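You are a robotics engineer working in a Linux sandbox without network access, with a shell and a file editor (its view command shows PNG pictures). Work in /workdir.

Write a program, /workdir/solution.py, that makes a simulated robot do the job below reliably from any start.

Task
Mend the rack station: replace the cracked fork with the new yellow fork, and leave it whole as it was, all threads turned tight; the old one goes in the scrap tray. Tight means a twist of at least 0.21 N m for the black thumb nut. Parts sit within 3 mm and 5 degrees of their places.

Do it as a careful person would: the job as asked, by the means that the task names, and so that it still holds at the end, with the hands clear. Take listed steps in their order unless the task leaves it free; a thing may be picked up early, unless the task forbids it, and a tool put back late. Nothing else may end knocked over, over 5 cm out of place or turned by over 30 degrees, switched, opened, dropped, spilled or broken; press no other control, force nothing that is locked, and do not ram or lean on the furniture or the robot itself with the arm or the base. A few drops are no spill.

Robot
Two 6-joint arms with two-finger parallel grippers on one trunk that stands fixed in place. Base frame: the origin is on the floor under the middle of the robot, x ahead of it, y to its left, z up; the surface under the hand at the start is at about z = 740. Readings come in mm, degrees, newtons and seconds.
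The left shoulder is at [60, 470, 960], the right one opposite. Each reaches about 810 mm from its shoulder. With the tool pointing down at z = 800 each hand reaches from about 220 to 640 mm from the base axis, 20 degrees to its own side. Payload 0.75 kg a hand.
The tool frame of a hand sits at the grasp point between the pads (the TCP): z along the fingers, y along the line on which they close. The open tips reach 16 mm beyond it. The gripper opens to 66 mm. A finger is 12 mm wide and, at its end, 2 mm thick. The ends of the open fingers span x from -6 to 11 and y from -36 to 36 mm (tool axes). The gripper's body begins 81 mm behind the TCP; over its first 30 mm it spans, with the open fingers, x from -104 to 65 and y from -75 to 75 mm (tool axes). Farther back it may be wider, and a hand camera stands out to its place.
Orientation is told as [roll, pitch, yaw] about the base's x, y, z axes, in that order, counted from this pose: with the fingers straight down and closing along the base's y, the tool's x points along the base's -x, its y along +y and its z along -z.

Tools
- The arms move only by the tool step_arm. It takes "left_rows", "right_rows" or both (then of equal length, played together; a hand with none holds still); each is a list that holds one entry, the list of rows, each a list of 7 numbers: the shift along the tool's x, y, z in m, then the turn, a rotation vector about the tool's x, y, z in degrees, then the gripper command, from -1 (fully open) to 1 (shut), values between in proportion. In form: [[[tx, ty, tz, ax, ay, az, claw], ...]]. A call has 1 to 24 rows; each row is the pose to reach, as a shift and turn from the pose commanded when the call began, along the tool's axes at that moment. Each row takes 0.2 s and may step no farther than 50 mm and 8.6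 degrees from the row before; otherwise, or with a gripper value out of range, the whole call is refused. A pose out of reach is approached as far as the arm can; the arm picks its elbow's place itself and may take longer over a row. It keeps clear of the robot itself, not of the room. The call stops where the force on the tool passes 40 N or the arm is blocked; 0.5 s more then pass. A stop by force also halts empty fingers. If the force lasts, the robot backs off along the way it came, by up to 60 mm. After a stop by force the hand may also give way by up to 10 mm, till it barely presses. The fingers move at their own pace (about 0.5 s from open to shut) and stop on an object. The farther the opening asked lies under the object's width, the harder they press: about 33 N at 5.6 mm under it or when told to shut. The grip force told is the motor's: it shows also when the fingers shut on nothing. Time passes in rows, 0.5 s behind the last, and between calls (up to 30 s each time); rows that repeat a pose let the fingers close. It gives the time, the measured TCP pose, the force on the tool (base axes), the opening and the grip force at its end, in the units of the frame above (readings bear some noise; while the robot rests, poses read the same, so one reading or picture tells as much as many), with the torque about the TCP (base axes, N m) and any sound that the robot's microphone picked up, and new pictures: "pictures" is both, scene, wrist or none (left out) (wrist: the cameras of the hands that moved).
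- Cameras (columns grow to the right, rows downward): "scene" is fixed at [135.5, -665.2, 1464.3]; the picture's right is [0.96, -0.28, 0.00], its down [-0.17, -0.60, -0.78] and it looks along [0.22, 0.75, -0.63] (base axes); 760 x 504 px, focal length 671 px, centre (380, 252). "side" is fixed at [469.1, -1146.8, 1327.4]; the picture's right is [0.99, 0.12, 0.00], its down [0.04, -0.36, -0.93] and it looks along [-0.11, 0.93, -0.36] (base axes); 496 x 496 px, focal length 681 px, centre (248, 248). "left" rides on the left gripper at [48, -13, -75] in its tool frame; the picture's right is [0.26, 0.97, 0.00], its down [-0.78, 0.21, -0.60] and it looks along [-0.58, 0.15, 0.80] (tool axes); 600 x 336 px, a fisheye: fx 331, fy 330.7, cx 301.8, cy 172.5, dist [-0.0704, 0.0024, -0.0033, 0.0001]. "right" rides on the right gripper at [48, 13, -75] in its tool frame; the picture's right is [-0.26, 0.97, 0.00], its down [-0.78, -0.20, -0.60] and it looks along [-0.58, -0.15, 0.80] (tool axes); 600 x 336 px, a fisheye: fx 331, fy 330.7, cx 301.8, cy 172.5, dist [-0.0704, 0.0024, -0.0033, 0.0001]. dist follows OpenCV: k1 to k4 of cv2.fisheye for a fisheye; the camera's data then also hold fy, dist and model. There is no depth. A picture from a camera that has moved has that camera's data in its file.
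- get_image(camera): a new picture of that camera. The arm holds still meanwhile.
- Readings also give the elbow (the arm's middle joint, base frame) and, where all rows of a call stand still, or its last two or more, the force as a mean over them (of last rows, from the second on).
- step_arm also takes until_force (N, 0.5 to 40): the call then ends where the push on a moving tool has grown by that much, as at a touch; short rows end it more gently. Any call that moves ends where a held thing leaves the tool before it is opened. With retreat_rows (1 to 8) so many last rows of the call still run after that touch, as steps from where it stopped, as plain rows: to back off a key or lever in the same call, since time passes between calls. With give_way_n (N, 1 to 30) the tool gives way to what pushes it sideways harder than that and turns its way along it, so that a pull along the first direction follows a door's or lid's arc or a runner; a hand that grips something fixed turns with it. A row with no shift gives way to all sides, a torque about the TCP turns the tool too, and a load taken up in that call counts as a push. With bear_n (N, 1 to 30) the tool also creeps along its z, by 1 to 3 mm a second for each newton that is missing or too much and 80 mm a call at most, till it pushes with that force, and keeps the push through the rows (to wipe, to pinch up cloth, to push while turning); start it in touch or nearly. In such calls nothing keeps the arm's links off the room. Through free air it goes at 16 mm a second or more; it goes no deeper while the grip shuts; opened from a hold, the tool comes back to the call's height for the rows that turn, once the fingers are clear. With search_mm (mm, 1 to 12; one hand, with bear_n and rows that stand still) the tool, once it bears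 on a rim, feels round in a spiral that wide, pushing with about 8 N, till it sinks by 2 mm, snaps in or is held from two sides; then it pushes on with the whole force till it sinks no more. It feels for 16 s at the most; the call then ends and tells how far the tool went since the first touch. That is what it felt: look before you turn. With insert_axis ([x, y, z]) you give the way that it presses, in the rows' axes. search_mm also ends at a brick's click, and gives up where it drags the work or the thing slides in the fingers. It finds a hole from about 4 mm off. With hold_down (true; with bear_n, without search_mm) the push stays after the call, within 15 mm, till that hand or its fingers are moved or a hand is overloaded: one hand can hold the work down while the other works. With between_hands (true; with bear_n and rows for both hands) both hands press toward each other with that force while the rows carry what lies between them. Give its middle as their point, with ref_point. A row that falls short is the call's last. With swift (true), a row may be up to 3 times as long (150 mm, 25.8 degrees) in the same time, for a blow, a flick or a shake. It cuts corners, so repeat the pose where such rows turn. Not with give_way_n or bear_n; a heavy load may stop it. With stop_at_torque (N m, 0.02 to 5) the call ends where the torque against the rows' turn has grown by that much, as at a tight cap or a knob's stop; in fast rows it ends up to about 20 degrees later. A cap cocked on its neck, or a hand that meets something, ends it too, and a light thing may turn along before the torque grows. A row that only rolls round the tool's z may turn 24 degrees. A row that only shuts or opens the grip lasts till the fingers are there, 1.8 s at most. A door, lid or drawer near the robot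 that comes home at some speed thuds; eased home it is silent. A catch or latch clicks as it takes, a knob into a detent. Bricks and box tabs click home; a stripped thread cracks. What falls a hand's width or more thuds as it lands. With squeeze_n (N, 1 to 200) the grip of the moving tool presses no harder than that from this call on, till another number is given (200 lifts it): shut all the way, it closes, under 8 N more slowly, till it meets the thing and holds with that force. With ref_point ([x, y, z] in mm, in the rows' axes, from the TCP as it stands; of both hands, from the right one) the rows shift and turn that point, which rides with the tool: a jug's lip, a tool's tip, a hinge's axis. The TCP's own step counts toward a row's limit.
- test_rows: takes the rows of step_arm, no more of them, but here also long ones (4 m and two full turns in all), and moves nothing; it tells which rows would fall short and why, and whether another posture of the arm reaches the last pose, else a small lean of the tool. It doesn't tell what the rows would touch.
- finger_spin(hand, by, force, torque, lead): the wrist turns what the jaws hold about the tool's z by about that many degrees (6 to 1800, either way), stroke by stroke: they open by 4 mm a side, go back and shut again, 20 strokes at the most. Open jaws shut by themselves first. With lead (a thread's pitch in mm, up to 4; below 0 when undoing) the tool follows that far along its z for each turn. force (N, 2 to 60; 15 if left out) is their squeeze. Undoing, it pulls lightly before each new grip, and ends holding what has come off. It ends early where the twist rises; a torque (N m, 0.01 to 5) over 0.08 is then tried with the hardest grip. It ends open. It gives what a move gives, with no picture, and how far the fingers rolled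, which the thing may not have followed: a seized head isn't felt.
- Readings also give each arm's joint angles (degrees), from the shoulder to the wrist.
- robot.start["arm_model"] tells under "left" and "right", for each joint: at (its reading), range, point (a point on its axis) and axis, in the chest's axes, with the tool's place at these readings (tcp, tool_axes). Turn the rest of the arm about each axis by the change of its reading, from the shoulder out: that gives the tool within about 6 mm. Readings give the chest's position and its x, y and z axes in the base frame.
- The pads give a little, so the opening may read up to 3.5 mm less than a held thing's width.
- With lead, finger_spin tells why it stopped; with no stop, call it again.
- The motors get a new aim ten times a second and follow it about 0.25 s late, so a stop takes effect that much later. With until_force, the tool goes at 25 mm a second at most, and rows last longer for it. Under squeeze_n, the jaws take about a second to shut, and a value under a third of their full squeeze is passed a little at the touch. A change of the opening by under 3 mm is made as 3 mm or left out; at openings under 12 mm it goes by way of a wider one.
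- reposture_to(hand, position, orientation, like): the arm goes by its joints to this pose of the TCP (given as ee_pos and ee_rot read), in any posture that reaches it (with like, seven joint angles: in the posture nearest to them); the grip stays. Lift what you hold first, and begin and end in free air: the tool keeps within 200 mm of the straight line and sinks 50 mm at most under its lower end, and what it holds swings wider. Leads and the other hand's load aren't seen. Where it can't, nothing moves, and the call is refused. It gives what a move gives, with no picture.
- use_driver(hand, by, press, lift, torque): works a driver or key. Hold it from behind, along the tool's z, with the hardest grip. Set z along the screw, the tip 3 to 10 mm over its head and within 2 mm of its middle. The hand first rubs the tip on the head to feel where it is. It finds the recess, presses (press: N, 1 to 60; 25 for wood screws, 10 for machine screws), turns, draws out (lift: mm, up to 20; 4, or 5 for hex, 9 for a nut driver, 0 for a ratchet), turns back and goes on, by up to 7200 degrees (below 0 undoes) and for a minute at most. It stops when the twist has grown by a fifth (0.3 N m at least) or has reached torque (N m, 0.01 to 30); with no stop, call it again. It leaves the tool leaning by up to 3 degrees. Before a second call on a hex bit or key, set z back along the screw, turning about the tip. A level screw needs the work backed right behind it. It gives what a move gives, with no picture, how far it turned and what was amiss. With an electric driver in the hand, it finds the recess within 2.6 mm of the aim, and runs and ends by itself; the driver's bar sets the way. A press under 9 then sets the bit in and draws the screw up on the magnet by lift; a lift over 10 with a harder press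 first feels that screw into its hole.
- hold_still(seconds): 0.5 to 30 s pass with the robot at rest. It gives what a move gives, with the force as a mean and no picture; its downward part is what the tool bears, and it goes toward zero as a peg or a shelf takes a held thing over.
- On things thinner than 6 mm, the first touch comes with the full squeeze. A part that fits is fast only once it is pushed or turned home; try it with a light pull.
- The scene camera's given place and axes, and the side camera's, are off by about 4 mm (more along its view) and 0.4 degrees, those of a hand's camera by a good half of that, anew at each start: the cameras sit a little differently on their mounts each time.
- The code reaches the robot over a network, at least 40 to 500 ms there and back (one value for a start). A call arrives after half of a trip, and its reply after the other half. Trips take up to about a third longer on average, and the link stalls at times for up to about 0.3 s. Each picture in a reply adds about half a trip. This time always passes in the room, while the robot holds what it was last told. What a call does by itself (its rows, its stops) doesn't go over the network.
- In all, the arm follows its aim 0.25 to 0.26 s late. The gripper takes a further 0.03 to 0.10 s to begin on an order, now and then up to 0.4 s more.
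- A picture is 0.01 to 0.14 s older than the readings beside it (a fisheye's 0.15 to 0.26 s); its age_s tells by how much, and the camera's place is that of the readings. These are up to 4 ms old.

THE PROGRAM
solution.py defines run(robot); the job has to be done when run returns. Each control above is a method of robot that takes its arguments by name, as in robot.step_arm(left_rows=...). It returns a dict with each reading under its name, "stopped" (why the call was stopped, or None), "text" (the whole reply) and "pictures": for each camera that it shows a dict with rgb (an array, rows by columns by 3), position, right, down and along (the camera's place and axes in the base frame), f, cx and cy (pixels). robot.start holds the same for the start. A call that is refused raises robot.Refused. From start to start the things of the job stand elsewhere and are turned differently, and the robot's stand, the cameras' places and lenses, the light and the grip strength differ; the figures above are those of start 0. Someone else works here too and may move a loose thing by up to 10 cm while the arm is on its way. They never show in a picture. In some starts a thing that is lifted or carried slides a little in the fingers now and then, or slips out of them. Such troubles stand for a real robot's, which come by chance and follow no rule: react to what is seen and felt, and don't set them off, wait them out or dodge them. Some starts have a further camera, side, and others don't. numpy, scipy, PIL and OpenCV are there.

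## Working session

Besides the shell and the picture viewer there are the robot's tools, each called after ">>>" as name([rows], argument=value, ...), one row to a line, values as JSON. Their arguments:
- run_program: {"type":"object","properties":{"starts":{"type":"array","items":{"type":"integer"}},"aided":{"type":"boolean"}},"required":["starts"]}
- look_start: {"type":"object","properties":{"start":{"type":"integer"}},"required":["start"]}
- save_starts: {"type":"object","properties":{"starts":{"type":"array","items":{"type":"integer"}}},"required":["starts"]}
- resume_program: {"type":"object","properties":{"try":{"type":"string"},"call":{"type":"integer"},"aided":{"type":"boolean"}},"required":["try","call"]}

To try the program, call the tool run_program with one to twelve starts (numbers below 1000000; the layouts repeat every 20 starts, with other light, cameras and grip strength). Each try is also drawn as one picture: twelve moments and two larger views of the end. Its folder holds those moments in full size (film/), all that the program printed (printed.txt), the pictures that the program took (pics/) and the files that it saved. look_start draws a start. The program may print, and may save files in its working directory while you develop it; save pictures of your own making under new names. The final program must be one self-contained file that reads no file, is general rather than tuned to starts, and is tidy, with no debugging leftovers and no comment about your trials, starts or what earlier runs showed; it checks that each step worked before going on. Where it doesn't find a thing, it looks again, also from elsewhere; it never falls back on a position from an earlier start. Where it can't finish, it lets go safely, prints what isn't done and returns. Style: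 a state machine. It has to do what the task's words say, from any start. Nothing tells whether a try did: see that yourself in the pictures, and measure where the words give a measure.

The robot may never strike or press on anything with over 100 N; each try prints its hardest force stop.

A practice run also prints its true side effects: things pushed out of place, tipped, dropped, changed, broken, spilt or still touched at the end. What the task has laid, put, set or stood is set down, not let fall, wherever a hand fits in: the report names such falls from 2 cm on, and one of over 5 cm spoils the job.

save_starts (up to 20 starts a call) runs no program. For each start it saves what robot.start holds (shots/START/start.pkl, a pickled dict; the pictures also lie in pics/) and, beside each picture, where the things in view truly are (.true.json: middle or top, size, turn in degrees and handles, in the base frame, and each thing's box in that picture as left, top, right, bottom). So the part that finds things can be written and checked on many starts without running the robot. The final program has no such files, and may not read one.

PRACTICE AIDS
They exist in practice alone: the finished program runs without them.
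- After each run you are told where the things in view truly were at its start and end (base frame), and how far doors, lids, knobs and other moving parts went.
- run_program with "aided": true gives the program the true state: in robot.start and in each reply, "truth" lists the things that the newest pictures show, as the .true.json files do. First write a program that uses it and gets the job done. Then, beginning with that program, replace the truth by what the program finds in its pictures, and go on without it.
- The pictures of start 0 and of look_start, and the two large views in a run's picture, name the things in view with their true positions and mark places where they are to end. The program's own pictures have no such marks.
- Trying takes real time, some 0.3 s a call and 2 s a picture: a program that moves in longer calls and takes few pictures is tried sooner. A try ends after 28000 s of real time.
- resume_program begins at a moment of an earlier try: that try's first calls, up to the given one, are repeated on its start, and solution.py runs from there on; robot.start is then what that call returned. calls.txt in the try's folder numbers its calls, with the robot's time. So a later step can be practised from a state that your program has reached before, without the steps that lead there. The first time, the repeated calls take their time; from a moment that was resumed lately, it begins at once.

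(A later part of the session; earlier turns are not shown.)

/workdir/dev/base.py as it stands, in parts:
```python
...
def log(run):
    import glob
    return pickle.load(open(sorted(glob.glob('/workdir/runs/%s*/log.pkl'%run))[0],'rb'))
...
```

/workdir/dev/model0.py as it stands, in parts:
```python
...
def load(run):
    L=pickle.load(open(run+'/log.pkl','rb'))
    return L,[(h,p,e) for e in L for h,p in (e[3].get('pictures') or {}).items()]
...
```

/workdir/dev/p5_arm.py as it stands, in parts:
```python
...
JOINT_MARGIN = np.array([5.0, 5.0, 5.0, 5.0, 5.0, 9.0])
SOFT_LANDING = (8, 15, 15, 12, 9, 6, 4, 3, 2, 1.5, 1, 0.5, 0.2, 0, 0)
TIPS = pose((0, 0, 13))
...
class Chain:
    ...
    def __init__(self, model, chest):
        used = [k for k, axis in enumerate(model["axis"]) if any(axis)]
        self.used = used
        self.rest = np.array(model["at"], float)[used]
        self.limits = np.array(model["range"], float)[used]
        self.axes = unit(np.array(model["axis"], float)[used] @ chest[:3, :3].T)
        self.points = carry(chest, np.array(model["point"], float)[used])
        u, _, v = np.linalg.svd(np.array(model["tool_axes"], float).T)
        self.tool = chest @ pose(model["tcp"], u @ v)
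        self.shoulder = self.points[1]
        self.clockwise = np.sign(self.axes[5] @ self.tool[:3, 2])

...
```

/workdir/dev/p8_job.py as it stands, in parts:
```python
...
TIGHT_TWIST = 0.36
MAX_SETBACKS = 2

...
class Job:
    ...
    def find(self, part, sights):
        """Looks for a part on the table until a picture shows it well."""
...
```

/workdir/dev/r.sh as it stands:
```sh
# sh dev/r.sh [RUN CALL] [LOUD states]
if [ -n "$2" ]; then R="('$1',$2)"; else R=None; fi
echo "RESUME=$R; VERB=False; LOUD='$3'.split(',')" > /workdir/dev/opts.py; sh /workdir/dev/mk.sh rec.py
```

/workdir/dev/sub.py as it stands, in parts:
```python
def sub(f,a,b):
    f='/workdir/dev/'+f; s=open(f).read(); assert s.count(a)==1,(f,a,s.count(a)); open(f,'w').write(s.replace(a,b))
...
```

```bash
cd /workdir && cat dev/base.py && python - <<'E'
import pickle,numpy as np
np.set_printoptions(precision=1,suppress=True,linewidth=200)
L=pickle.load(open('runs/034_start3/log.pkl','rb'))
for i in range(306,322):
    n,k,r=L[i]
    if n=='step_arm':
        t=r['text']
        print(i,r['right_ee_pos'],r['right_ee_rot'],r['right_joint angles'],r['right_ft_force'], t[:t.find('time_s')][:400] if 'reach' in t else '')
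print(L[0][2]['arm_model']['right']['range'])
print(L[315][2]['text'])
E
```

```text
exec(open('/workdir/dev/model0.py').read()); exec(open('/workdir/dev/p3_parts.py').read()); exec(open('/workdir/dev/p5_arm.py').read())
def log(run):
    import glob
    return pickle.load(open(sorted(glob.glob('/workdir/runs/%s*/log.pkl'%run))[0],'rb'))
class Fake:
    def __init__(s,start): s.start=start
def replay(L,side):
    """yields index, arm (absorbed), commanded joints"""
    a=Arm(Fake(L[0][2]),side)
    for i,(n,k,r) in enumerate(L):
        if n=='step_arm' and side+'_rows' in k:
            row=np.array(k[side+'_rows'][0][-1]); a.aim=a.aim@pose(row[:3]*1000,turn(row[3:6])); a.absorb(r)
            yield i,a,a.chain.solve(a.aim,a.joints),r
SEATS=dict(fork=(OLD_FORK,pose((0,0,70))),bar=(BAR,pose((0,0,84))),left=(NUT,pose((0,48,96))),right=(NUT,pose((0,-48,96))),holder=(HOLDER,pose((-60,0,28))))
def sights(L,verbose=False):
    """replays the KF; yields index, arm, view, seats, station pose, fit, correction"""
    tr={t['name']:t for t in L[0][2]['truth']}; c=tr['clamp bar']['centre']; S=upright(c[0],c[1],740)
    want=dict(fork=('cracked fork',(-30,0,77)),bar=('clamp bar',(0,0,90)),left=('black thumb nut',(0,48,105)),right=('black thumb nut',(0,-48,105)),holder=('empty tool holder',(-60,0,91)))
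    seats=dict(SEATS); F=Fake(L[0][2]); arms={h:Arm(F,h) for h in ('left','right')}
    for i,(n,k,r) in enumerate(L):
        if 'left_ee_pos' in r:
            for a in arms.values(): a.absorb(r)
        if n=='get_image' and k['camera'] in arms:
            a=arms[k['camera']]; F.get_image=lambda camera:r
            for key,(name,p) in want.items():
                d=[np.linalg.norm(t['centre']-carry(S,p)) for t in r['truth'] if t['name']==name]
                if key in seats and d and min(d)>1.8 and (name!='black thumb nut' or min(d)<60 or len(d)==2): del seats[key]
            v=a.look(); t0=a.tool; at,f=a.sight(v,[(BASE,pose())]+list(seats.values()),S,least=.35)
            yield i,a,v,dict(seats),S,f,between(t0,a.tool)
exec(open('/workdir/dev/p6_room.py').read())
def truths(things):
    d={t['name']:t for t in things}; r={}
    c=d['clamp bar']['centre']; r['S']=upright(c[0],c[1],740)
    t=d['yellow fork']; r['F']=upright(*t['centre'][:2],740,t['yaw']+90)@pose((30,0,0))
    t=d['scrap tray']; r['T']=upright(*t['centre'][:2],740,t['yaw']+90)
    return r
exec(open('/workdir/dev/p7_plan.py').read())
def calls(run,side,a,b,src=None):
    """commanded vs measured, for calls a..b"""
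    L=log(run); st=pickle.load(open(sorted(__import__('glob').glob('/workdir/runs/%s*/snaps.pkl'%run))[0],'rb'))['start']; arm=Arm(Fake(st),side); n0=min(i for i,e in enumerate(L) if e is not None)
    if n0: arm.aim=job_at(src or run,n0)[0].arms[side=='right'].aim
    for i,e in enumerate(L):
        if e is None: continue
        n,k,r=e
        if n=='step_arm' and side+'_rows' in k:
            row=np.array(k[side+'_rows'][0][-1]); arm.aim=arm.aim@pose(row[:3]*1000,turn(row[3:6])); arm.absorb(r); aim=arm.aim
            if r['stopped'] or 'out of reach' in r['text']: arm.aim=arm.read
            if a<=i<=b: yield i,arm,aim,k,r
def job_at(run,call):
    """the Job as at the last snapshot before call, with the arms' readings of that call"""
    import glob
    g=dict(globals()); 
    if 'Job' not in g:
        exec(open('/workdir/dev/p8_job.py').read(),globals())
        src=open('/workdir/dev/rec.py').read(); import io as _io; globals().update(_io=_io,_pk=pickle)
        exec(src[src.index('def _objects'):src.index('def _state')],globals())
    old=pickle.load(open(sorted(glob.glob('/workdir/runs/%s*/snaps.pkl'%run))[0],'rb')); k=max(c for c in old['snaps'] if c<=call)
    F=Fake(old['start']); J=Job(F); _restore(J,old['snaps'][k][1]); L=log(run)
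    for i in range(k+1,call+1):
        if 'left_ee_pos' in L[i][2]:
            for a in J.arms: a.absorb(L[i][2])
    F.get_image=lambda camera:L[call][2]
    return J,old['snaps'][k][0]
307 [212.5, -321.8, 1032.8] [0.8, -4.8, 55.5] [42.4, -30.8, 0.0, 124.0, 1.9, 82.4, -13.4] [0.0, 0.3, 0.0] 
308 [212.5, -321.8, 1032.8] [0.8, -4.8, 55.5] [42.4, -30.8, 0.0, 124.0, 1.9, 82.4, -13.4] [0.2, 0.9, -0.4] 
309 [212.6, -321.7, 1032.5] [0.8, -4.9, 55.5] [42.4, -30.8, 0.0, 124.0, 1.9, 82.4, -13.4] [-1.4, 0.6, -0.1] 
310 [303.7, -180.1, 830.9] [1.2, -26.2, 46.1] [50.3, 9.1, 0.0, 133.0, -3.0, 11.7, 6.7] [-0.7, -2.3, 0.4] 
311 [304.4, -179.1, 831.6] [1.2, -26.5, 45.9] [50.3, 9.1, 0.0, 132.9, -3.6, 11.5, 7.4] [-1.1, -1.1, 0.3] 
313 [305.1, -181.0, 789.5] [1.3, -26.4, 45.3] [50.1, 16.8, 0.0, 134.0, -15.3, 3.0, 19.5] [-0.8, 0.5, 0.0] 
315 [306.4, -181.5, 780.0] [1.4, -26.2, 45.6] [49.7, 18.7, 0.0, 133.8, -19.8, 1.3, 23.5] [0.3, 0.5, 1.2] 
317 [306.5, -181.4, 778.1] [1.5, -26.3, 45.6] [49.7, 19.1, 0.0, 133.8, -20.4, 1.0, 23.9] [0.3, -0.4, 0.7] 
318 [303.0, -185.8, 766.4] [0.3, -24.8, 45.5] [50.4, 20.9, 0.0, 133.9, -72.9, 1.8, 77.3] [-0.6, -1.6, 0.7] 
319 [303.6, -187.2, 766.1] [0.4, -24.3, 45.0] [50.2, 20.9, 0.0, 133.7, -54.7, 2.1, 59.3] [-1.0, -1.2, 1.3] 
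320 [304.4, -185.8, 766.8] [0.4, -24.4, 45.4] [50.1, 20.8, 0.0, 133.4, -46.2, 2.1, 50.4] [0.4, -0.2, 1.3] 
321 [303.5, -185.5, 768.1] [0.8, -24.2, 45.5] [50.0, 20.6, 0.0, 133.5, -30.4, 2.1, 34.5] [-1.3, -0.7, 0.4] 
[[-175.0, 175.0], [-104.0, 70.0], [0.0, 0.0], [2.0, 178.0], [-175.0, 175.0], [-105.0, 126.0], [-175.0, 175.0]]
time_s: 642.8
left_ee_pos: [224.5, 334.5, 1028.3]
left_ee_rot: [0.7, 1.4, -69.1]
left_ft_force: [-0.2, 1.3, -0.2]
left_torque: [-0.03, -0.02, -0.05]
left_finger_gap: 39.6
left_finger_force: 0.1
left_joint angles: [40.7, -26.9, 0.0, 121.9, -1.3, 85.8, -28.3]
left_elbow: [-3.0, 524.1, 1254.9]
right_ee_pos: [306.4, -181.5, 780.0]
right_ee_rot: [1.4, -26.2, 45.6]
right_ft_force: [0.3, 0.5, 1.2]
right_torque: [-0.06, 0.04, 0.01]
right_finger_gap: 44.0
right_finger_force: 0.1
right_joint angles: [49.7, 18.7, 0.0, 133.8, -19.8, 1.3, 23.5]
right_elbow: [158.9, -354.1, 1225.0]
right hand out of reach, approached as far as the arm can: row 2 (row 2: the arm can't take that pose from this posture; short by 4.0 mm and 1.0 degrees)
right joints allow a turn about the tool's z of: [170.0, -120.0]
chest position: [-0.1, 0.0, 959.9]
chest axes: [[1.0, 0.0, 0.0], [0.0, 1.0, 0.0], [0.0, 0.0, 1.0]]
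```

```bash
cd /workdir && python - <<'E'
import pickle,numpy as np
np.set_printoptions(precision=1,suppress=True,linewidth=200)
L=pickle.load(open('runs/034_start9/log.pkl','rb'))
for i in range(219,249):
    n,k,r=L[i]
    t=[(t['centre'],t['yaw'],t['tilt']) for t in r.get('truth',[]) if t['name']=='yellow fork']
    if n=='step_arm':
        print(i,r['time_s'],len((k.get('left_rows') or k['right_rows'])[0]),r['left_ee_pos'],r['left_finger_gap'],r['left_finger_force'],r.get('sound'),t)
    else: print(i,n,k,t)
print(L[244][2]['text'][-700:])
E
grep -n "side eff" -r runs/032_start5/*.txt | head; ls runs/032_start5
```

```text
219 get_image {'camera': 'right'} [([360.0, 143.0, 747.0], -91.0, 0)]
220 468.8 14 [231.3, 340.1, 1026.4] 39.6 0.1 None [([360.0, 143.0, 747.0], -91.0, 0)]
221 470.4 4 [231.3, 340.1, 1026.4] 39.6 0.2 None [([360.0, 143.0, 747.0], -91.0, 0)]
222 474.1 14 [374.3, 138.3, 822.1] 39.6 0.1 None [([360.0, 143.0, 747.0], -91.0, 0)]
223 475.5 2 [375.1, 137.9, 822.3] 65.5 0.2 None [([360.0, 143.0, 747.0], -91.0, 0)]
224 get_image {'camera': 'left'} [([360.0, 143.0, 747.0], -91.0, 0)]
225 478.7 8 [374.0, 140.2, 779.3] 65.5 0.1 None [([287.0, 117.0, 747.0], -91.0, 0)]
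226 get_image {'camera': 'left'} [([287.0, 117.0, 747.0], -91.0, 0)]
227 480.6 2 [373.9, 140.6, 778.9] 65.5 0.0 None [([287.0, 117.0, 747.0], -91.0, 0)]
228 483.0 8 [375.0, 140.5, 831.0] 65.5 0.1 None [([287.0, 117.0, 747.0], -91.0, 0)]
229 486.6 14 [229.3, 343.6, 1032.2] 65.5 0.1 None [([287.0, 117.0, 747.0], -91.0, 0)]
230 get_image {'camera': 'scene'} [([287.0, 117.0, 747.0], -91.0, 0)]
231 492.6 14 [302.0, 113.5, 823.5] 65.5 0.0 None [([287.0, 117.0, 747.0], -91.0, 0)]
232 493.8 2 [302.0, 113.2, 823.6] 65.5 0.0 None [([287.0, 117.0, 747.0], -91.0, 0)]
233 get_image {'camera': 'left'} [([287.0, 117.0, 747.0], -91.0, 0)]
234 497.0 8 [300.9, 117.0, 779.3] 65.5 0.1 None [([287.0, 117.0, 747.0], -91.0, 0)]
235 get_image {'camera': 'left'} [([287.0, 117.0, 747.0], -91.0, 0)]
236 499.5 5 [300.3, 117.2, 759.6] 65.5 0.2 None [([287.0, 117.0, 747.0], -91.0, 0)]
237 get_image {'camera': 'left'} [([287.0, 117.0, 747.0], -91.0, 0)]
238 504.0 15 [301.9, 116.3, 760.7] 65.5 0.1 None [([287.0, 117.0, 747.0], -91.0, 0)]
239 507.8 15 [301.6, 115.0, 760.8] 65.5 0.1 None [([287.0, 117.0, 747.0], -91.0, 0)]
240 511.6 15 [300.6, 114.8, 761.2] 65.5 0.1 None [([287.0, 117.0, 747.0], -91.0, 0)]
241 513.0 2 [300.4, 114.8, 761.3] 55.2 33.4 None [([287.0, 116.0, 747.0], -91.0, 0)]
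242 get_image {'camera': 'left'} [([287.0, 116.0, 747.0], -91.0, 0)]
243 515.8 7 [301.0, 114.6, 778.2] 55.2 33.1 None [([288.0, 116.0, 764.0], -91.0, 0)]
244 517.8 7 [301.7, 115.9, 886.6] 0.0 25.9 None [([284.0, 123.0, 747.0], -90.0, 0)]
245 519.4 2 [302.2, 115.4, 887.1] 65.8 0.0 None [([284.0, 123.0, 747.0], -90.0, 0)]
246 522.0 9 [301.6, 116.1, 938.4] 65.8 0.0 None [([284.0, 123.0, 747.0], -90.0, 0)]
247 525.7 14 [229.4, 342.2, 1031.6] 65.8 0.1 None [([284.0, 123.0, 747.0], -90.0, 0)]
248 get_image {'camera': 'scene'} [([284.0, 123.0, 747.0], -90.0, 0)]
 0.01]
left_finger_gap: 0.0
left_finger_force: 25.9
left_joint angles: [64.9, 15.8, 0.0, 106.5, -26.0, 51.2, 75.2]
left_elbow: [119.0, 344.1, 1231.9]
right_ee_pos: [234.5, -318.9, 1029.9]
right_ee_rot: [-5.0, 2.1, 73.8]
right_ft_force: [0.4, -0.1, -0.6]
right_torque: [-0.02, 0.0, -0.01]
right_finger_gap: 66.0
right_finger_force: 0.0
right_joint angles: [45.6, -24.6, 0.0, 120.1, -5.5, 84.0, -27.8]
right_elbow: [11.0, -519.9, 1258.0]
left joints allow a turn about the tool's z of: [250.0, -100.0]
chest position: [0.1, 0.0, 960.0]
chest axes: [[1.0, 0.0, 0.0], [0.0, 1.0, 0.0], [0.0, 0.0, 1.0]]
stopped in row 6 (left hand): the held thing left the tool; the commanded pose is now the measured one
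calls.txt
film
film.png
ground.png
log.pkl
out.txt
pics
printed.txt
snaps.pkl
solution.py
```

```bash
cd /workdir && cat dev/sub.py dev/dry.py && python - <<'E'
exec(open('dev/sub.py').read())
sub('dev/p5_arm.py','''        self.limits = np.array(model["range"], float)[used]
''','''        self.limits = np.array(model["range"], float)[used]
        self.limits[4, 0] = LEAST_WRIST_BEND
''')
sub('dev/p5_arm.py','''SOFT_LANDING =''','''LEAST_WRIST_BEND = 11.0
SOFT_LANDING =''')
E
time python dev/dry.py 2>&1 | tail -24 | cut -c1-200
```

```text
def sub(f,a,b):
    f='/workdir/dev/'+f; s=open(f).read(); assert s.count(a)==1,(f,a,s.count(a)); open(f,'w').write(s.replace(a,b))
def cut(f,a,b,new):
    f='/workdir/dev/'+f; s=open(f).read(); assert s.count(a)==1,(f,a,s.count(a)); i=s.index(a); j=s.index(b,i) if b else len(s); open(f,'w').write(s[:i]+new+s[j:])
exec(open('/workdir/dev/base.py').read())
import time,json,glob
def dry(n,rng=None,show=None):
    st=pickle.load(open(f'shots/{n}/start.pkl','rb')); tr=truths(json.load(open(sorted(glob.glob(f'shots/{n}/pics/*scene.true.json'))[0]))['things'])
    arms=[Arm(Fake(st),s) for s in ('left','right')]; S=tr['S']; k=Kit()
    for p in k.all:
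        if p.seat is not None: p.place,p.at=Place.SEAT,S@p.seat
    k.new_fork.place,k.new_fork.at=Place.TABLE,tr['F']; k.tray.place,k.tray.at=Place.TABLE,tr['T']
    L=carry(inv(S),CELLS); foot=50 if n==7 else 80
    bare=(L[...,0]>-236)&(L[...,1]<296)&(L[...,1]>-335)&((L[...,0]<foot)|(np.abs(L[...,1])>260))
    inward=CELL*cv2.distanceTransform((~bare).astype(np.uint8),cv2.DIST_L2,5)
    g=(740+~bare*np.minimum(6+1.4*inward,np.where(L[...,0]>40,270,45))).astype(np.float32); g[CELLS[...,0]<180]=840
    if rng is not None:
        for _ in range(100):
            at=nudge(tr['F'],np.r_[rng.uniform(-70,70,2),0,0,0,rng.uniform(-180,180)])
            if Relief(g,[(BASE,S)]+k.things(k.new_fork)).room(carry(at,k.new_fork.cloud),12)>-.5: k.new_fork.at=at; break
    Z=Place.SEAT; out=[]; t0=time.time()
    for v in range(8):
        moves,whole=rehearse(k,arms,S,g,v)
        if whole: break
    for m in moves:
        p=m.part; gi=[i for i,q in enumerate(p.grips) if np.allclose(q,m.grip)]
        out.append('%s%s%s%s'%(p.name.split()[1][:2],m.arm.side[0].upper(),gi[0] if gi else '~%.0f'%tilt_of(m.grip),'' if m.goal is Z else '(%d,%d)'%tuple((inv(S)@m.target)[:2,3])))
    print(n,'v%d'%v,'%.0fs'%(time.time()-t0),' '.join(out),'' if whole else '!!! %s %.0f'%((inv(S)@k.new_fork.at@pose((-30,0,0)))[:2,3],yaw_of(k.new_fork.at)))
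if __name__=='__main__':
    for n in range(20): dry(n,np.random.default_rng(int(sys.argv[1])*100+n) if len(sys.argv)>1 else None)
0 v0 1s toL3(30,240) riR~0(-150,-165) leL~0(14,135) clL4(-45,195) crR0(11,-200) yeL5(-156,35) yeR0 clL4 leL0 riR2 toL3 
1 v0 1s toR2(-180,-285) riR~0(-150,-165) leL~0(14,135) clL4(-15,225) crR0(11,-200) yeL4 clL4 leL3 riR2 toR2 
2 v0 1s toL0(-180,240) riR~5(-150,-210) leL~0(-45,120) clL2(0,165) crR4(11,-200) yeL0 clL2 leL3 riR2 toL0 
3 v0 1s toR0(-180,-285) riR~0(-90,-89) leR~5(-150,-105) clL4(0,180) crR0(11,-200) yeL4 clL4 leR2 riR0 toR0 
4 v0 1s toR0(-165,-285) riR~0(-135,-104) leL~0(29,150) clR5(-135,150) crR0(11,-200) yeL0 clR5 leL3 riR0 toR0 
5 v0 1s toR0(-180,-285) riR~0(-90,-89) leR~5(-150,-105) clL4(0,165) crR0(11,-200) yeR0 clL4 leR2 riR0 toR0 
6 v0 1s toL0(-180,240) riL~0(-90,90) leL~0(29,150) clL0(-150,90) crL0(-106,-82) crR4(9,-192) yeL0 clL0 leL0 riL3 toL0 
7 v0 1s toR0(0,-285) riR~0(0,-150) leR~5(-60,-180) clR3(-120,-210) crR0(-96,-66) yeL4 clR3 leR2 riR0 toR0 
8 v0 1s toR0(-165,-285) riR~0(-90,-89) leR~0(-135,-44) clL4(-15,255) crR0(11,-200) yeL4(-92,75) yeR0 clL4 leR0 riR0 toR0 
9 v0 1s toR0(-165,-285) riR~0(-135,-104) leL~0(0,225) clL2(-135,195) crR0(11,-200) yeL0 clL2 leL3 riR0 toR0 
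10 v0 1s toR0(-180,-285) riR~0(-90,-89) leR~5(-150,-105) clL4(-90,225) crR0(11,-200) yeL4 clL4 leR2 riR0 toR0 
11 v0 1s toR0(-165,-285) riR~0(-135,-104) leR~0(-135,-44) clL4(-120,225) crR0(11,-200) yeL0 clL4 leR1 riR0 toR0 
12 v2 5s toL0(30,165) riL~0(-105,75) leL~0(-120,150) clL0(-120,-75) crL0(-90,0) crR4(11,-200) yeL0 clL0 leL0 riL3 toL0 
13 v0 1s toR0(-165,-285) riR~0(-135,-104) leL~0(14,150) clL0(-120,150) crR0(11,-200) yeL0 clL0 leL3 riR0 toR0 
14 v0 1s toR0(-180,-285) riR~0(-90,-89) leR~5(-135,-45) clR3(-180,-90) crR0(11,-200) yeL0(-181,75) yeR0 clR3 leR2 riR0 toR0 
15 v0 1s toL0(-180,240) riL~0(-90,90) leL~0(-105,150) clL0(-150,90) crL0(-106,-82) crR4(9,-192) yeL0 clL0 leL0 riL3 toL0 
16 v0 1s toR2(-180,-285) riR~6(-149,-194) leL~0(-45,120) clL2(0,180) crR4(11,-200) yeL0 clL2 leL3 riR2 toR2 
17 v0 1s toL0(30,240) riR~0(-135,30) leL~0(14,135) clL4(-90,255) crR4(11,-200) yeL0 clL4 leL0 riR1 toL0 
18 v0 1s toR0(-180,-285) riR~0(-90,-89) leR~5(-150,-105) clL4(0,165) crR0(11,-200) yeL4 clL4 leR2 riR0 toR0 
19 v0 1s toL0(30,240) riR~5(-150,-210) leL~0(-45,120) clL2(-105,135) crR4(11,-200) yeL0 clL2 leL3 riR2 toL0 Traceback (most recent call last):
  File "<stdin>", line 2, in <module>
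  File "<string>", line 2, in sub
FileNotFoundError: [Errno 2] No such file or directory: '/workdir/dev/dev/p5_arm.py'

real	0m25.104s
user	0m24.786s
sys	0m0.637s
```

```bash
cd /workdir && python - <<'E'
exec(open('dev/sub.py').read())
sub('p5_arm.py','''        self.limits = np.array(model["range"], float)[used]
''','''        self.limits = np.array(model["range"], float)[used]
        self.limits[4, 0] = LEAST_WRIST_BEND
''')
sub('p5_arm.py','''SOFT_LANDING =''','''LEAST_WRIST_BEND = 11.0
SOFT_LANDING =''')
sub('p8_job.py','MAX_SETBACKS = 2','MAX_SETBACKS = 4')
E
python dev/dry.py 2>&1 | grep -v ' v0 .*[^!]$' | cut -c1-200; sh dev/r.sh "" ""
```

```text
12 v2 5s toL0(30,165) riL~0(-105,75) leL~0(-120,150) clL0(-120,-75) crL0(-90,0) crR4(11,-200) yeL3 clL0 leL0 riL3 toL0 
17 v7 5s toL0(-165,75) riR~0(-135,-104) leL~0(0,150) clL0(-60,255) crR4(11,-200) !!! [-93. 148.] -53
```

>>> run_program(starts=[12,13,15,16,17,18,19,23,21,22,25,34], aided=true)

```text
start 12: the program ran to its end; ended at 983 s after 531 calls; force stops 0; side effects: none; picture: runs/035_start12/film.png
truly, at the start (base frame, mm): yellow fork middle [318.0, 317.0, 747.0], turned -137.0 degrees; clamp bar middle [405.0, 90.0, 830.0], turned -90.0 degrees; empty tool holder middle [345.0, 90.0, 831.0], turned -90.0 degrees; black thumb nut middle [405.0, 138.0, 845.0], turned -90.0 degrees; black thumb nut middle [405.0, 42.0, 845.0], turned -90.0 degrees; cracked fork middle [375.0, 90.0, 817.0], turned -90.0 degrees; fork scrap top [390.0, -110.0, 744.0], turned -90.0 degrees; scrap tray middle [390.0, -110.0, 752.0], turned -90.0 degrees; flange disc middle [305.0, -280.0, 744.0], turned -90.0 degrees; long sanding strip middle [410.0, -280.0, 763.0], turned 0.0 degrees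; rack station leaflet middle [591.0, 97.0, 873.0], turned -90.0 degrees; long sanding strip middle [410.0, -318.0, 763.0], turned 0.0 degrees
truly, at the end (base frame, mm): yellow fork middle [375.0, 90.0, 817.0], turned -90.0 degrees; clamp bar middle [405.0, 91.0, 830.0], turned -90.0 degrees; empty tool holder middle [345.0, 89.0, 831.0], turned -89.0 degrees; black thumb nut middle [405.0, 138.0, 845.0], turned 82.0 degrees; black thumb nut middle [405.0, 42.0, 845.0], turned -80.0 degrees; cracked fork middle [388.0, -110.0, 751.0], turned 105.0 degrees; fork scrap top [390.0, -110.0, 744.0], turned -90.0 degrees; flange disc middle [305.0, -370.0, 744.0], turned -90.0 degrees; flange disc middle [305.0, -280.0, 744.0], turned -90.0 degrees; slotted hub middle [295.0, -460.0, 758.0], turned -90.0 degrees; long sanding strip middle [410.0, -318.0, 763.0], turned 0.0 degrees; long sanding strip middle [410.0, -356.0, 763.0], turned 0.0 degrees; long sanding strip middle [410.0, -280.0, 763.0], turned 0.0 degrees; long sanding strip middle [410.0, -394.0, 763.0], turned 0.0 degrees; long strip rack middle [410.0, -375.0, 747.0], turned -90.0 degrees; long sanding strip middle [410.0, -432.0, 763.0], turned 0.0 degrees

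start 13: the program ran to its end; ended at 1122 s after 560 calls; force stops 0; side effects: none; picture: runs/035_start13/film.png
truly, at the start (base frame, mm): yellow fork middle [332.0, 199.0, 747.0], turned -132.0 degrees; clamp bar middle [405.0, -10.0, 830.0], turned -90.0 degrees; empty tool holder middle [345.0, -10.0, 831.0], turned -90.0 degrees; black thumb nut middle [405.0, 38.0, 845.0], turned -90.0 degrees; black thumb nut middle [405.0, -58.0, 845.0], turned -90.0 degrees; cracked fork middle [375.0, -10.0, 817.0], turned -90.0 degrees; fork scrap top [390.0, -210.0, 744.0], turned -90.0 degrees; rack station leaflet middle [587.0, -10.0, 873.0], turned -90.0 degrees; scrap tray middle [390.0, -210.0, 752.0], turned -90.0 degrees; long sanding strip middle [410.0, -380.0, 763.0], turned 0.0 degrees; flange disc middle [305.0, -380.0, 744.0], turned -90.0 degrees; long sanding strip middle [410.0, -418.0, 763.0], turned 0.0 degrees
truly, at the end (base frame, mm): yellow fork middle [375.0, -10.0, 817.0], turned -90.0 degrees; clamp bar middle [404.0, -9.0, 830.0], turned -90.0 degrees; empty tool holder middle [346.0, -10.0, 831.0], turned -92.0 degrees; black thumb nut middle [405.0, 38.0, 845.0], turned -37.0 degrees; black thumb nut middle [405.0, -58.0, 845.0], turned -45.0 degrees; cracked fork middle [386.0, -212.0, 751.0], turned -90.0 degrees; fork scrap top [389.0, -214.0, 744.0], turned -90.0 degrees; flange disc middle [305.0, -380.0, 744.0], turned -90.0 degrees; flange disc middle [305.0, -470.0, 744.0], turned -90.0 degrees; long sanding strip middle [410.0, -380.0, 763.0], turned 0.0 degrees; long sanding strip middle [410.0, -418.0, 763.0], turned 0.0 degrees; scrap tray middle [389.0, -214.0, 752.0], turned -90.0 degrees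; long sanding strip middle [410.0, -456.0, 763.0], turned 0.0 degrees; slotted hub middle [295.0, -560.0, 758.0], turned -90.0 degrees; long sanding strip middle [410.0, -494.0, 763.0], turned 0.0 degrees; long strip rack middle [410.0, -475.0, 747.0], turned -90.0 degrees
approach: the yellow fork is not where it was
approach: the fingers don't get around the tool holder

start 15: the program ran to its end; ended at 963 s after 529 calls; force stops 0; side effects: none; picture: runs/035_start15/film.png
truly, at the start (base frame, mm): yellow fork middle [446.0, 273.0, 747.0], turned -57.0 degrees; clamp bar middle [455.0, 90.0, 830.0], turned -90.0 degrees; empty tool holder middle [395.0, 90.0, 831.0], turned -90.0 degrees; black thumb nut middle [455.0, 138.0, 845.0], turned -90.0 degrees; black thumb nut middle [455.0, 42.0, 845.0], turned -90.0 degrees; cracked fork middle [425.0, 90.0, 817.0], turned -90.0 degrees; fork scrap top [440.0, -110.0, 744.0], turned -90.0 degrees; scrap tray middle [440.0, -110.0, 752.0], turned -90.0 degrees; flange disc middle [355.0, -280.0, 744.0], turned -90.0 degrees; rack station leaflet middle [637.0, 90.0, 873.0], turned -90.0 degrees; long sanding strip middle [460.0, -280.0, 763.0], turned 0.0 degrees; long sanding strip middle [460.0, -318.0, 763.0], turned 0.0 degrees; flange disc middle [355.0, -370.0, 744.0], turned -90.0 degrees
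truly, at the end (base frame, mm): yellow fork middle [425.0, 90.0, 817.0], turned -90.0 degrees; clamp bar middle [455.0, 90.0, 830.0], turned -90.0 degrees; empty tool holder middle [396.0, 90.0, 831.0], turned -88.0 degrees; black thumb nut middle [455.0, 138.0, 845.0], turned -43.0 degrees; black thumb nut middle [455.0, 42.0, 846.0], turned 8.0 degrees; cracked fork middle [448.0, -106.0, 751.0], turned -74.0 degrees; fork scrap top [440.0, -110.0, 744.0], turned -90.0 degrees; flange disc middle [355.0, -370.0, 744.0], turned -90.0 degrees; flange disc middle [355.0, -280.0, 744.0], turned -90.0 degrees; slotted hub middle [345.0, -460.0, 758.0], turned -90.0 degrees; long sanding strip middle [460.0, -318.0, 763.0], turned 0.0 degrees; long sanding strip middle [460.0, -356.0, 763.0], turned 0.0 degrees; long sanding strip middle [460.0, -280.0, 763.0], turned 0.0 degrees; long sanding strip middle [460.0, -394.0, 763.0], turned 0.0 degrees; long strip rack middle [460.0, -375.0, 747.0], turned -90.0 degrees; long sanding strip middle [460.0, -432.0, 763.0], turned 0.0 degrees
approach: the right nut is not where it was

start 16: the program ran to its end; ended at 1388 s after 617 calls; force stops 0; side effects: none; picture: runs/035_start16/film.png
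truly, at the start (base frame, mm): yellow fork middle [347.0, 228.0, 747.0], turned -45.0 degrees; clamp bar middle [455.0, 40.0, 830.0], turned -90.0 degrees; empty tool holder middle [395.0, 40.0, 831.0], turned -90.0 degrees; black thumb nut middle [455.0, 88.0, 845.0], turned -90.0 degrees; black thumb nut middle [455.0, -8.0, 845.0], turned -90.0 degrees; cracked fork middle [425.0, 40.0, 817.0], turned -90.0 degrees; fork scrap top [440.0, -160.0, 744.0], turned -90.0 degrees; scrap tray middle [440.0, -160.0, 752.0], turned -90.0 degrees; flange disc middle [355.0, -330.0, 744.0], turned -90.0 degrees; long sanding strip middle [460.0, -330.0, 763.0], turned 0.0 degrees; rack station leaflet middle [637.0, 40.0, 873.0], turned -90.0 degrees; long sanding strip middle [460.0, -368.0, 763.0], turned 0.0 degrees; long sanding strip middle [460.0, -406.0, 763.0], turned 0.0 degrees; flange disc middle [355.0, -420.0, 744.0], turned -90.0 degrees; long strip rack middle [460.0, -425.0, 747.0], turned -90.0 degrees
truly, at the end (base frame, mm): yellow fork middle [425.0, 40.0, 817.0], turned -90.0 degrees; clamp bar middle [456.0, 41.0, 830.0], turned -90.0 degrees; empty tool holder middle [395.0, 40.0, 831.0], turned -87.0 degrees; black thumb nut middle [455.0, 88.0, 845.0], turned -41.0 degrees; black thumb nut middle [455.0, -8.0, 846.0], turned 58.0 degrees; cracked fork middle [447.0, -156.0, 751.0], turned -90.0 degrees; fork scrap top [440.0, -160.0, 744.0], turned -90.0 degrees; flange disc middle [355.0, -330.0, 744.0], turned -90.0 degrees; flange disc middle [355.0, -420.0, 744.0], turned -90.0 degrees; slotted hub middle [345.0, -510.0, 758.0], turned -90.0 degrees; long sanding strip middle [460.0, -330.0, 763.0], turned 0.0 degrees; long sanding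 strip middle [460.0, -368.0, 763.0], turned 0.0 degrees; long sanding strip middle [460.0, -406.0, 763.0], turned 0.0 degrees; long sanding strip middle [460.0, -444.0, 763.0], turned 0.0 degrees; long strip rack middle [460.0, -425.0, 747.0], turned -90.0 degrees; long sanding strip middle [460.0, -482.0, 763.0], turned 0.0 degrees
slide_in: the tool holder does not go into the fork

start 17: the program ran to its end; ended at 983 s after 515 calls; force stops 0; side effects: none; picture: runs/035_start17/film.png
truly, at the start (base frame, mm): yellow fork middle [312.0, 188.0, 747.0], turned -143.0 degrees; clamp bar middle [405.0, 40.0, 830.0], turned -90.0 degrees; empty tool holder middle [345.0, 40.0, 831.0], turned -90.0 degrees; black thumb nut middle [405.0, 88.0, 845.0], turned -90.0 degrees; black thumb nut middle [405.0, -8.0, 845.0], turned -90.0 degrees; cracked fork middle [375.0, 40.0, 817.0], turned -90.0 degrees; fork scrap top [390.0, -160.0, 744.0], turned -90.0 degrees; scrap tray middle [390.0, -160.0, 752.0], turned -90.0 degrees; long sanding strip middle [410.0, -330.0, 763.0], turned 0.0 degrees; flange disc middle [305.0, -330.0, 744.0], turned -90.0 degrees; rack station leaflet middle [587.0, 40.0, 873.0], turned -90.0 degrees; long sanding strip middle [410.0, -368.0, 763.0], turned 0.0 degrees; long sanding strip middle [410.0, -406.0, 763.0], turned 0.0 degrees; flange disc middle [305.0, -420.0, 744.0], turned -90.0 degrees; long strip rack middle [410.0, -425.0, 747.0], turned -90.0 degrees; long sanding strip middle [410.0, -444.0, 763.0], turned 0.0 degrees
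truly, at the end (base frame, mm): yellow fork middle [375.0, 40.0, 817.0], turned -90.0 degrees; clamp bar middle [406.0, 40.0, 830.0], turned -90.0 degrees; empty tool holder middle [346.0, 39.0, 831.0], turned -89.0 degrees; black thumb nut middle [405.0, 88.0, 845.0], turned -46.0 degrees; black thumb nut middle [405.0, -8.0, 845.0], turned -101.0 degrees; cracked fork middle [387.0, -159.0, 751.0], turned -89.0 degrees; fork scrap top [392.0, -159.0, 744.0], turned -90.0 degrees; flange disc middle [305.0, -330.0, 744.0], turned -90.0 degrees; flange disc middle [305.0, -420.0, 744.0], turned -90.0 degrees; long sanding strip middle [410.0, -330.0, 763.0], turned 0.0 degrees; long sanding strip middle [410.0, -368.0, 763.0], turned 0.0 degrees; long sanding strip middle [410.0, -406.0, 763.0], turned 0.0 degrees; slotted hub middle [295.0, -510.0, 758.0], turned -90.0 degrees; long sanding strip middle [410.0, -444.0, 763.0], turned 0.0 degrees; long strip rack middle [410.0, -425.0, 747.0], turned -90.0 degrees; long sanding strip middle [410.0, -482.0, 763.0], turned 0.0 degrees
grasp: the tool holder has left the hand

start 18: the program ran to its end; ended at 247 s after 104 calls; force stops 0; side effects: none; picture: runs/035_start18/film.png
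truly, at the start (base frame, mm): yellow fork middle [343.0, 65.0, 747.0], turned 69.0 degrees; clamp bar middle [455.0, -60.0, 830.0], turned -90.0 degrees; empty tool holder middle [395.0, -60.0, 831.0], turned -90.0 degrees; black thumb nut middle [455.0, -12.0, 845.0], turned -90.0 degrees; black thumb nut middle [455.0, -108.0, 845.0], turned -90.0 degrees; cracked fork middle [425.0, -60.0, 817.0], turned -90.0 degrees; fork scrap top [440.0, -260.0, 744.0], turned -90.0 degrees; scrap tray middle [440.0, -260.0, 752.0], turned -90.0 degrees; long sanding strip middle [460.0, -430.0, 763.0], turned 0.0 degrees; flange disc middle [355.0, -430.0, 744.0], turned -90.0 degrees; long sanding strip middle [460.0, -468.0, 763.0], turned 0.0 degrees; rack station leaflet middle [637.0, -60.0, 873.0], turned -90.0 degrees; long sanding strip middle [460.0, -506.0, 763.0], turned 0.0 degrees; long strip rack middle [460.0, -525.0, 747.0], turned -90.0 degrees; flange disc middle [355.0, -520.0, 744.0], turned -90.0 degrees; long sanding strip middle [460.0, -544.0, 763.0], turned 0.0 degrees
truly, at the end (base frame, mm): yellow fork middle [343.0, 65.0, 747.0], turned 69.0 degrees; clamp bar middle [455.0, -60.0, 830.0], turned -90.0 degrees; empty tool holder middle [277.0, -346.0, 802.0], turned -89.0 degrees; black thumb nut middle [455.0, -12.0, 845.0], turned -90.0 degrees; black thumb nut middle [366.0, -151.0, 749.0], turned -51.0 degrees; cracked fork middle [425.0, -60.0, 817.0], turned -90.0 degrees; fork scrap top [440.0, -260.0, 744.0], turned -90.0 degrees; flange disc middle [355.0, -430.0, 744.0], turned -90.0 degrees; flange disc middle [355.0, -520.0, 744.0], turned -90.0 degrees; scrap tray middle [440.0, -260.0, 752.0], turned -90.0 degrees; long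 sanding strip middle [460.0, -430.0, 763.0], turned 0.0 degrees; long sanding strip middle [460.0, -468.0, 763.0], turned 0.0 degrees; long sanding strip middle [460.0, -506.0, 763.0], turned 0.0 degrees; slotted hub middle [345.0, -610.0, 758.0], turned -90.0 degrees; long sanding strip middle [460.0, -544.0, 763.0], turned 0.0 degrees; long strip rack middle [460.0, -525.0, 747.0], turned -90.0 degrees
choose: no hand can move the left nut
choose: no hand can move the left nut
choose: no hand can move the left nut
choose: no hand can move the left nut
choose: no hand can move the left nut

start 19: the program ran to its end; ended at 1281 s after 570 calls; force stops 0; side effects: none; picture: runs/035_start19/film.png
truly, at the start (base frame, mm): yellow fork middle [292.0, 43.0, 747.0], turned 0.0 degrees; clamp bar middle [455.0, 40.0, 830.0], turned -90.0 degrees; empty tool holder middle [395.0, 40.0, 831.0], turned -90.0 degrees; black thumb nut middle [455.0, 88.0, 845.0], turned -90.0 degrees; black thumb nut middle [455.0, -8.0, 845.0], turned -90.0 degrees; cracked fork middle [425.0, 40.0, 817.0], turned -90.0 degrees; fork scrap top [440.0, -160.0, 744.0], turned -90.0 degrees; scrap tray middle [440.0, -160.0, 752.0], turned -90.0 degrees; flange disc middle [355.0, -330.0, 744.0], turned -90.0 degrees; long sanding strip middle [460.0, -330.0, 763.0], turned 0.0 degrees; long sanding strip middle [460.0, -368.0, 763.0], turned 0.0 degrees; long sanding strip middle [460.0, -406.0, 763.0], turned 0.0 degrees; flange disc middle [355.0, -420.0, 744.0], turned -90.0 degrees; rack station leaflet middle [637.0, 40.0, 873.0], turned -90.0 degrees; long strip rack middle [460.0, -425.0, 747.0], turned -90.0 degrees
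truly, at the end (base frame, mm): yellow fork middle [425.0, 39.0, 817.0], turned -90.0 degrees; clamp bar middle [455.0, 39.0, 830.0], turned -90.0 degrees; empty tool holder middle [396.0, 39.0, 831.0], turned -89.0 degrees; black thumb nut middle [455.0, 88.0, 845.0], turned -63.0 degrees; black thumb nut middle [455.0, -8.0, 846.0], turned 81.0 degrees; cracked fork middle [436.0, -160.0, 751.0], turned -90.0 degrees; fork scrap top [440.0, -161.0, 744.0], turned -90.0 degrees; flange disc middle [355.0, -330.0, 744.0], turned -90.0 degrees; flange disc middle [355.0, -420.0, 744.0], turned -90.0 degrees; slotted hub middle [345.0, -510.0, 758.0], turned -90.0 degrees; long sanding strip middle [460.0, -330.0, 763.0], turned 0.0 degrees; long sanding strip middle [460.0, -368.0, 763.0], turned 0.0 degrees; long sanding strip middle [460.0, -406.0, 763.0], turned 0.0 degrees; long sanding strip middle [460.0, -444.0, 763.0], turned 0.0 degrees; long strip rack middle [460.0, -425.0, 747.0], turned -90.0 degrees; long sanding strip middle [460.0, -482.0, 763.0], turned 0.0 degrees

start 23: the program ran to its end; ended at 1071 s after 536 calls; force stops 0; side effects: none; picture: runs/035_start23/film.png
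truly, at the start (base frame, mm): yellow fork middle [359.0, 84.0, 747.0], turned -91.0 degrees; clamp bar middle [455.0, -60.0, 830.0], turned -90.0 degrees; empty tool holder middle [395.0, -60.0, 831.0], turned -90.0 degrees; black thumb nut middle [455.0, -12.0, 845.0], turned -90.0 degrees; black thumb nut middle [455.0, -108.0, 845.0], turned -90.0 degrees; cracked fork middle [425.0, -60.0, 817.0], turned -90.0 degrees; fork scrap top [440.0, -260.0, 744.0], turned -90.0 degrees; scrap tray middle [440.0, -260.0, 752.0], turned -90.0 degrees; long sanding strip middle [460.0, -430.0, 763.0], turned 0.0 degrees; flange disc middle [355.0, -430.0, 744.0], turned -90.0 degrees; long sanding strip middle [460.0, -468.0, 763.0], turned 0.0 degrees; rack station leaflet middle [637.0, -60.0, 873.0], turned -90.0 degrees; long sanding strip middle [460.0, -506.0, 763.0], turned 0.0 degrees; flange disc middle [355.0, -520.0, 744.0], turned -90.0 degrees
truly, at the end (base frame, mm): yellow fork middle [425.0, -60.0, 817.0], turned -90.0 degrees; clamp bar middle [456.0, -60.0, 830.0], turned -90.0 degrees; empty tool holder middle [396.0, -60.0, 831.0], turned -89.0 degrees; black thumb nut middle [455.0, -12.0, 845.0], turned -14.0 degrees; black thumb nut middle [455.0, -108.0, 845.0], turned -53.0 degrees; cracked fork middle [441.0, -259.0, 751.0], turned -95.0 degrees; fork scrap top [440.0, -260.0, 744.0], turned -90.0 degrees; flange disc middle [355.0, -430.0, 744.0], turned -90.0 degrees; long sanding strip middle [460.0, -430.0, 763.0], turned 0.0 degrees; flange disc middle [355.0, -520.0, 744.0], turned -90.0 degrees; scrap tray middle [440.0, -260.0, 752.0], turned -90.0 degrees; long sanding strip middle [460.0, -468.0, 763.0], turned 0.0 degrees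; long sanding strip middle [460.0, -506.0, 763.0], turned 0.0 degrees; long sanding strip middle [460.0, -544.0, 763.0], turned 0.0 degrees; long strip rack middle [460.0, -525.0, 747.0], turned -90.0 degrees; slotted hub middle [345.0, -610.0, 758.0], turned -90.0 degrees

start 21: the program ran to its end; ended at 1448 s after 610 calls; force stops 0; side effects: none; picture: runs/035_start21/film.png
truly, at the start (base frame, mm): yellow fork middle [364.0, 124.0, 747.0], turned 131.0 degrees; clamp bar middle [455.0, -10.0, 830.0], turned -90.0 degrees; empty tool holder middle [395.0, -10.0, 831.0], turned -90.0 degrees; black thumb nut middle [455.0, 38.0, 845.0], turned -90.0 degrees; black thumb nut middle [455.0, -58.0, 845.0], turned -90.0 degrees; cracked fork middle [425.0, -10.0, 817.0], turned -90.0 degrees; fork scrap top [440.0, -210.0, 744.0], turned -90.0 degrees; scrap tray middle [440.0, -210.0, 752.0], turned -90.0 degrees; long sanding strip middle [460.0, -380.0, 763.0], turned 0.0 degrees; flange disc middle [355.0, -380.0, 744.0], turned -90.0 degrees; long sanding strip middle [460.0, -418.0, 763.0], turned 0.0 degrees; rack station leaflet middle [637.0, -10.0, 873.0], turned -90.0 degrees; long sanding strip middle [460.0, -456.0, 763.0], turned 0.0 degrees; flange disc middle [355.0, -470.0, 744.0], turned -90.0 degrees; long strip rack middle [460.0, -475.0, 747.0], turned -90.0 degrees; long sanding strip middle [460.0, -494.0, 763.0], turned 0.0 degrees
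truly, at the end (base frame, mm): yellow fork middle [425.0, -11.0, 817.0], turned -90.0 degrees; clamp bar middle [455.0, -10.0, 830.0], turned -89.0 degrees; empty tool holder middle [396.0, -11.0, 831.0], turned -90.0 degrees; black thumb nut middle [455.0, 38.0, 845.0], turned -6.0 degrees; black thumb nut middle [455.0, -58.0, 845.0], turned 36.0 degrees; cracked fork middle [437.0, -208.0, 751.0], turned -90.0 degrees; fork scrap top [440.0, -210.0, 744.0], turned -90.0 degrees; flange disc middle [355.0, -380.0, 744.0], turned -90.0 degrees; flange disc middle [355.0, -470.0, 744.0], turned -90.0 degrees; long sanding strip middle [460.0, -380.0, 763.0], turned 0.0 degrees; long sanding strip middle [460.0, -418.0, 763.0], turned 0.0 degrees; scrap tray middle [440.0, -210.0, 752.0], turned -90.0 degrees; long sanding strip middle [460.0, -456.0, 763.0], turned 0.0 degrees; slotted hub middle [345.0, -560.0, 758.0], turned -90.0 degrees; long sanding strip middle [460.0, -494.0, 763.0], turned 0.0 degrees; long strip rack middle [460.0, -475.0, 747.0], turned -90.0 degrees
grasp: the left nut has left the hand
lower_on: the left nut has left the hand

start 22: the program ran to its end; ended at 1125 s after 511 calls; force stops 0; side effects: none; picture: runs/035_start22/film.png
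truly, at the start (base frame, mm): yellow fork middle [291.0, -58.0, 747.0], turned -166.0 degrees; clamp bar middle [455.0, 40.0, 830.0], turned -90.0 degrees; empty tool holder middle [395.0, 40.0, 831.0], turned -90.0 degrees; black thumb nut middle [455.0, 88.0, 845.0], turned -90.0 degrees; black thumb nut middle [455.0, -8.0, 845.0], turned -90.0 degrees; cracked fork middle [425.0, 40.0, 817.0], turned -90.0 degrees; fork scrap top [440.0, -160.0, 744.0], turned -90.0 degrees; scrap tray middle [440.0, -160.0, 752.0], turned -90.0 degrees; long sanding strip middle [460.0, -330.0, 763.0], turned 0.0 degrees; flange disc middle [355.0, -330.0, 744.0], turned -90.0 degrees; long sanding strip middle [460.0, -368.0, 763.0], turned 0.0 degrees; long sanding strip middle [460.0, -406.0, 763.0], turned 0.0 degrees; flange disc middle [355.0, -420.0, 744.0], turned -90.0 degrees; long strip rack middle [460.0, -425.0, 747.0], turned -90.0 degrees; long sanding strip middle [460.0, -444.0, 763.0], turned 0.0 degrees; rack station leaflet middle [638.0, 57.0, 873.0], turned -90.0 degrees
truly, at the end (base frame, mm): yellow fork middle [425.0, 40.0, 817.0], turned -90.0 degrees; clamp bar middle [455.0, 39.0, 830.0], turned -90.0 degrees; empty tool holder middle [396.0, 40.0, 831.0], turned -89.0 degrees; black thumb nut middle [455.0, 88.0, 845.0], turned -46.0 degrees; black thumb nut middle [455.0, -8.0, 846.0], turned 19.0 degrees; cracked fork middle [439.0, -158.0, 751.0], turned -90.0 degrees; fork scrap top [440.0, -160.0, 744.0], turned -90.0 degrees; flange disc middle [355.0, -330.0, 744.0], turned -90.0 degrees; flange disc middle [355.0, -420.0, 744.0], turned -90.0 degrees; long sanding strip middle [460.0, -330.0, 763.0], turned 0.0 degrees; slotted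 hub middle [345.0, -510.0, 758.0], turned -90.0 degrees; long sanding strip middle [460.0, -368.0, 763.0], turned 0.0 degrees; long sanding strip middle [460.0, -406.0, 763.0], turned 0.0 degrees; long sanding strip middle [460.0, -444.0, 763.0], turned 0.0 degrees; long strip rack middle [460.0, -425.0, 747.0], turned -90.0 degrees; long sanding strip middle [460.0, -482.0, 763.0], turned 0.0 degrees

start 25: the program ran to its end; ended at 1174 s after 552 calls; force stops 0; side effects: none; picture: runs/035_start25/film.png
truly, at the start (base frame, mm): yellow fork middle [348.0, 30.0, 747.0], turned -92.0 degrees; clamp bar middle [455.0, -60.0, 830.0], turned -90.0 degrees; empty tool holder middle [395.0, -60.0, 831.0], turned -90.0 degrees; black thumb nut middle [455.0, -12.0, 845.0], turned -90.0 degrees; black thumb nut middle [455.0, -108.0, 845.0], turned -90.0 degrees; cracked fork middle [425.0, -60.0, 817.0], turned -90.0 degrees; fork scrap top [440.0, -260.0, 744.0], turned -90.0 degrees; scrap tray middle [440.0, -260.0, 752.0], turned -90.0 degrees; rack station leaflet middle [637.0, -60.0, 873.0], turned -90.0 degrees; flange disc middle [355.0, -430.0, 744.0], turned -90.0 degrees; long sanding strip middle [460.0, -430.0, 763.0], turned 0.0 degrees; long sanding strip middle [460.0, -468.0, 763.0], turned 0.0 degrees
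truly, at the end (base frame, mm): yellow fork middle [425.0, -60.0, 817.0], turned -90.0 degrees; clamp bar middle [455.0, -61.0, 830.0], turned -90.0 degrees; empty tool holder middle [396.0, -60.0, 831.0], turned -90.0 degrees; black thumb nut middle [455.0, -12.0, 845.0], turned 33.0 degrees; black thumb nut middle [455.0, -108.0, 846.0], turned -27.0 degrees; cracked fork middle [440.0, -259.0, 751.0], turned -93.0 degrees; fork scrap top [440.0, -260.0, 744.0], turned -90.0 degrees; flange disc middle [355.0, -430.0, 744.0], turned -90.0 degrees; flange disc middle [355.0, -520.0, 744.0], turned -90.0 degrees; long sanding strip middle [460.0, -430.0, 763.0], turned 0.0 degrees; scrap tray middle [440.0, -260.0, 752.0], turned -90.0 degrees; long sanding strip middle [460.0, -468.0, 763.0], turned 0.0 degrees; long sanding strip middle [460.0, -506.0, 763.0], turned 0.0 degrees; slotted hub middle [345.0, -610.0, 758.0], turned -90.0 degrees; long sanding strip middle [460.0, -544.0, 763.0], turned 0.0 degrees; long strip rack middle [460.0, -525.0, 747.0], turned -90.0 degrees

start 34: the program ran to its end; ended at 1165 s after 537 calls; force stops 0; side effects: none; picture: runs/035_start34/film.png
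truly, at the start (base frame, mm): yellow fork middle [430.0, 118.0, 747.0], turned 133.0 degrees; clamp bar middle [505.0, -110.0, 830.0], turned -90.0 degrees; empty tool holder middle [445.0, -110.0, 831.0], turned -90.0 degrees; black thumb nut middle [505.0, -62.0, 845.0], turned -90.0 degrees; black thumb nut middle [505.0, -158.0, 845.0], turned -90.0 degrees; cracked fork middle [475.0, -110.0, 817.0], turned -90.0 degrees; fork scrap top [490.0, -310.0, 744.0], turned -90.0 degrees; scrap tray middle [490.0, -310.0, 752.0], turned -90.0 degrees; flange disc middle [405.0, -480.0, 744.0], turned -90.0 degrees; long sanding strip middle [510.0, -480.0, 763.0], turned 0.0 degrees; rack station leaflet middle [687.0, -110.0, 873.0], turned -90.0 degrees; long sanding strip middle [510.0, -518.0, 763.0], turned 0.0 degrees
truly, at the end (base frame, mm): yellow fork middle [475.0, -110.0, 817.0], turned -90.0 degrees; clamp bar middle [505.0, -109.0, 830.0], turned -90.0 degrees; empty tool holder middle [446.0, -110.0, 831.0], turned -85.0 degrees; black thumb nut middle [505.0, -62.0, 845.0], turned 65.0 degrees; black thumb nut middle [505.0, -158.0, 845.0], turned 20.0 degrees; cracked fork middle [486.0, -310.0, 751.0], turned -90.0 degrees; fork scrap top [490.0, -310.0, 744.0], turned -90.0 degrees; flange disc middle [405.0, -480.0, 744.0], turned -90.0 degrees; scrap tray middle [490.0, -310.0, 752.0], turned -90.0 degrees; flange disc middle [405.0, -570.0, 744.0], turned -90.0 degrees; long sanding strip middle [510.0, -480.0, 763.0], turned 0.0 degrees; long sanding strip middle [510.0, -518.0, 763.0], turned 0.0 degrees; long sanding strip middle [510.0, -556.0, 763.0], turned 0.0 degrees
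```

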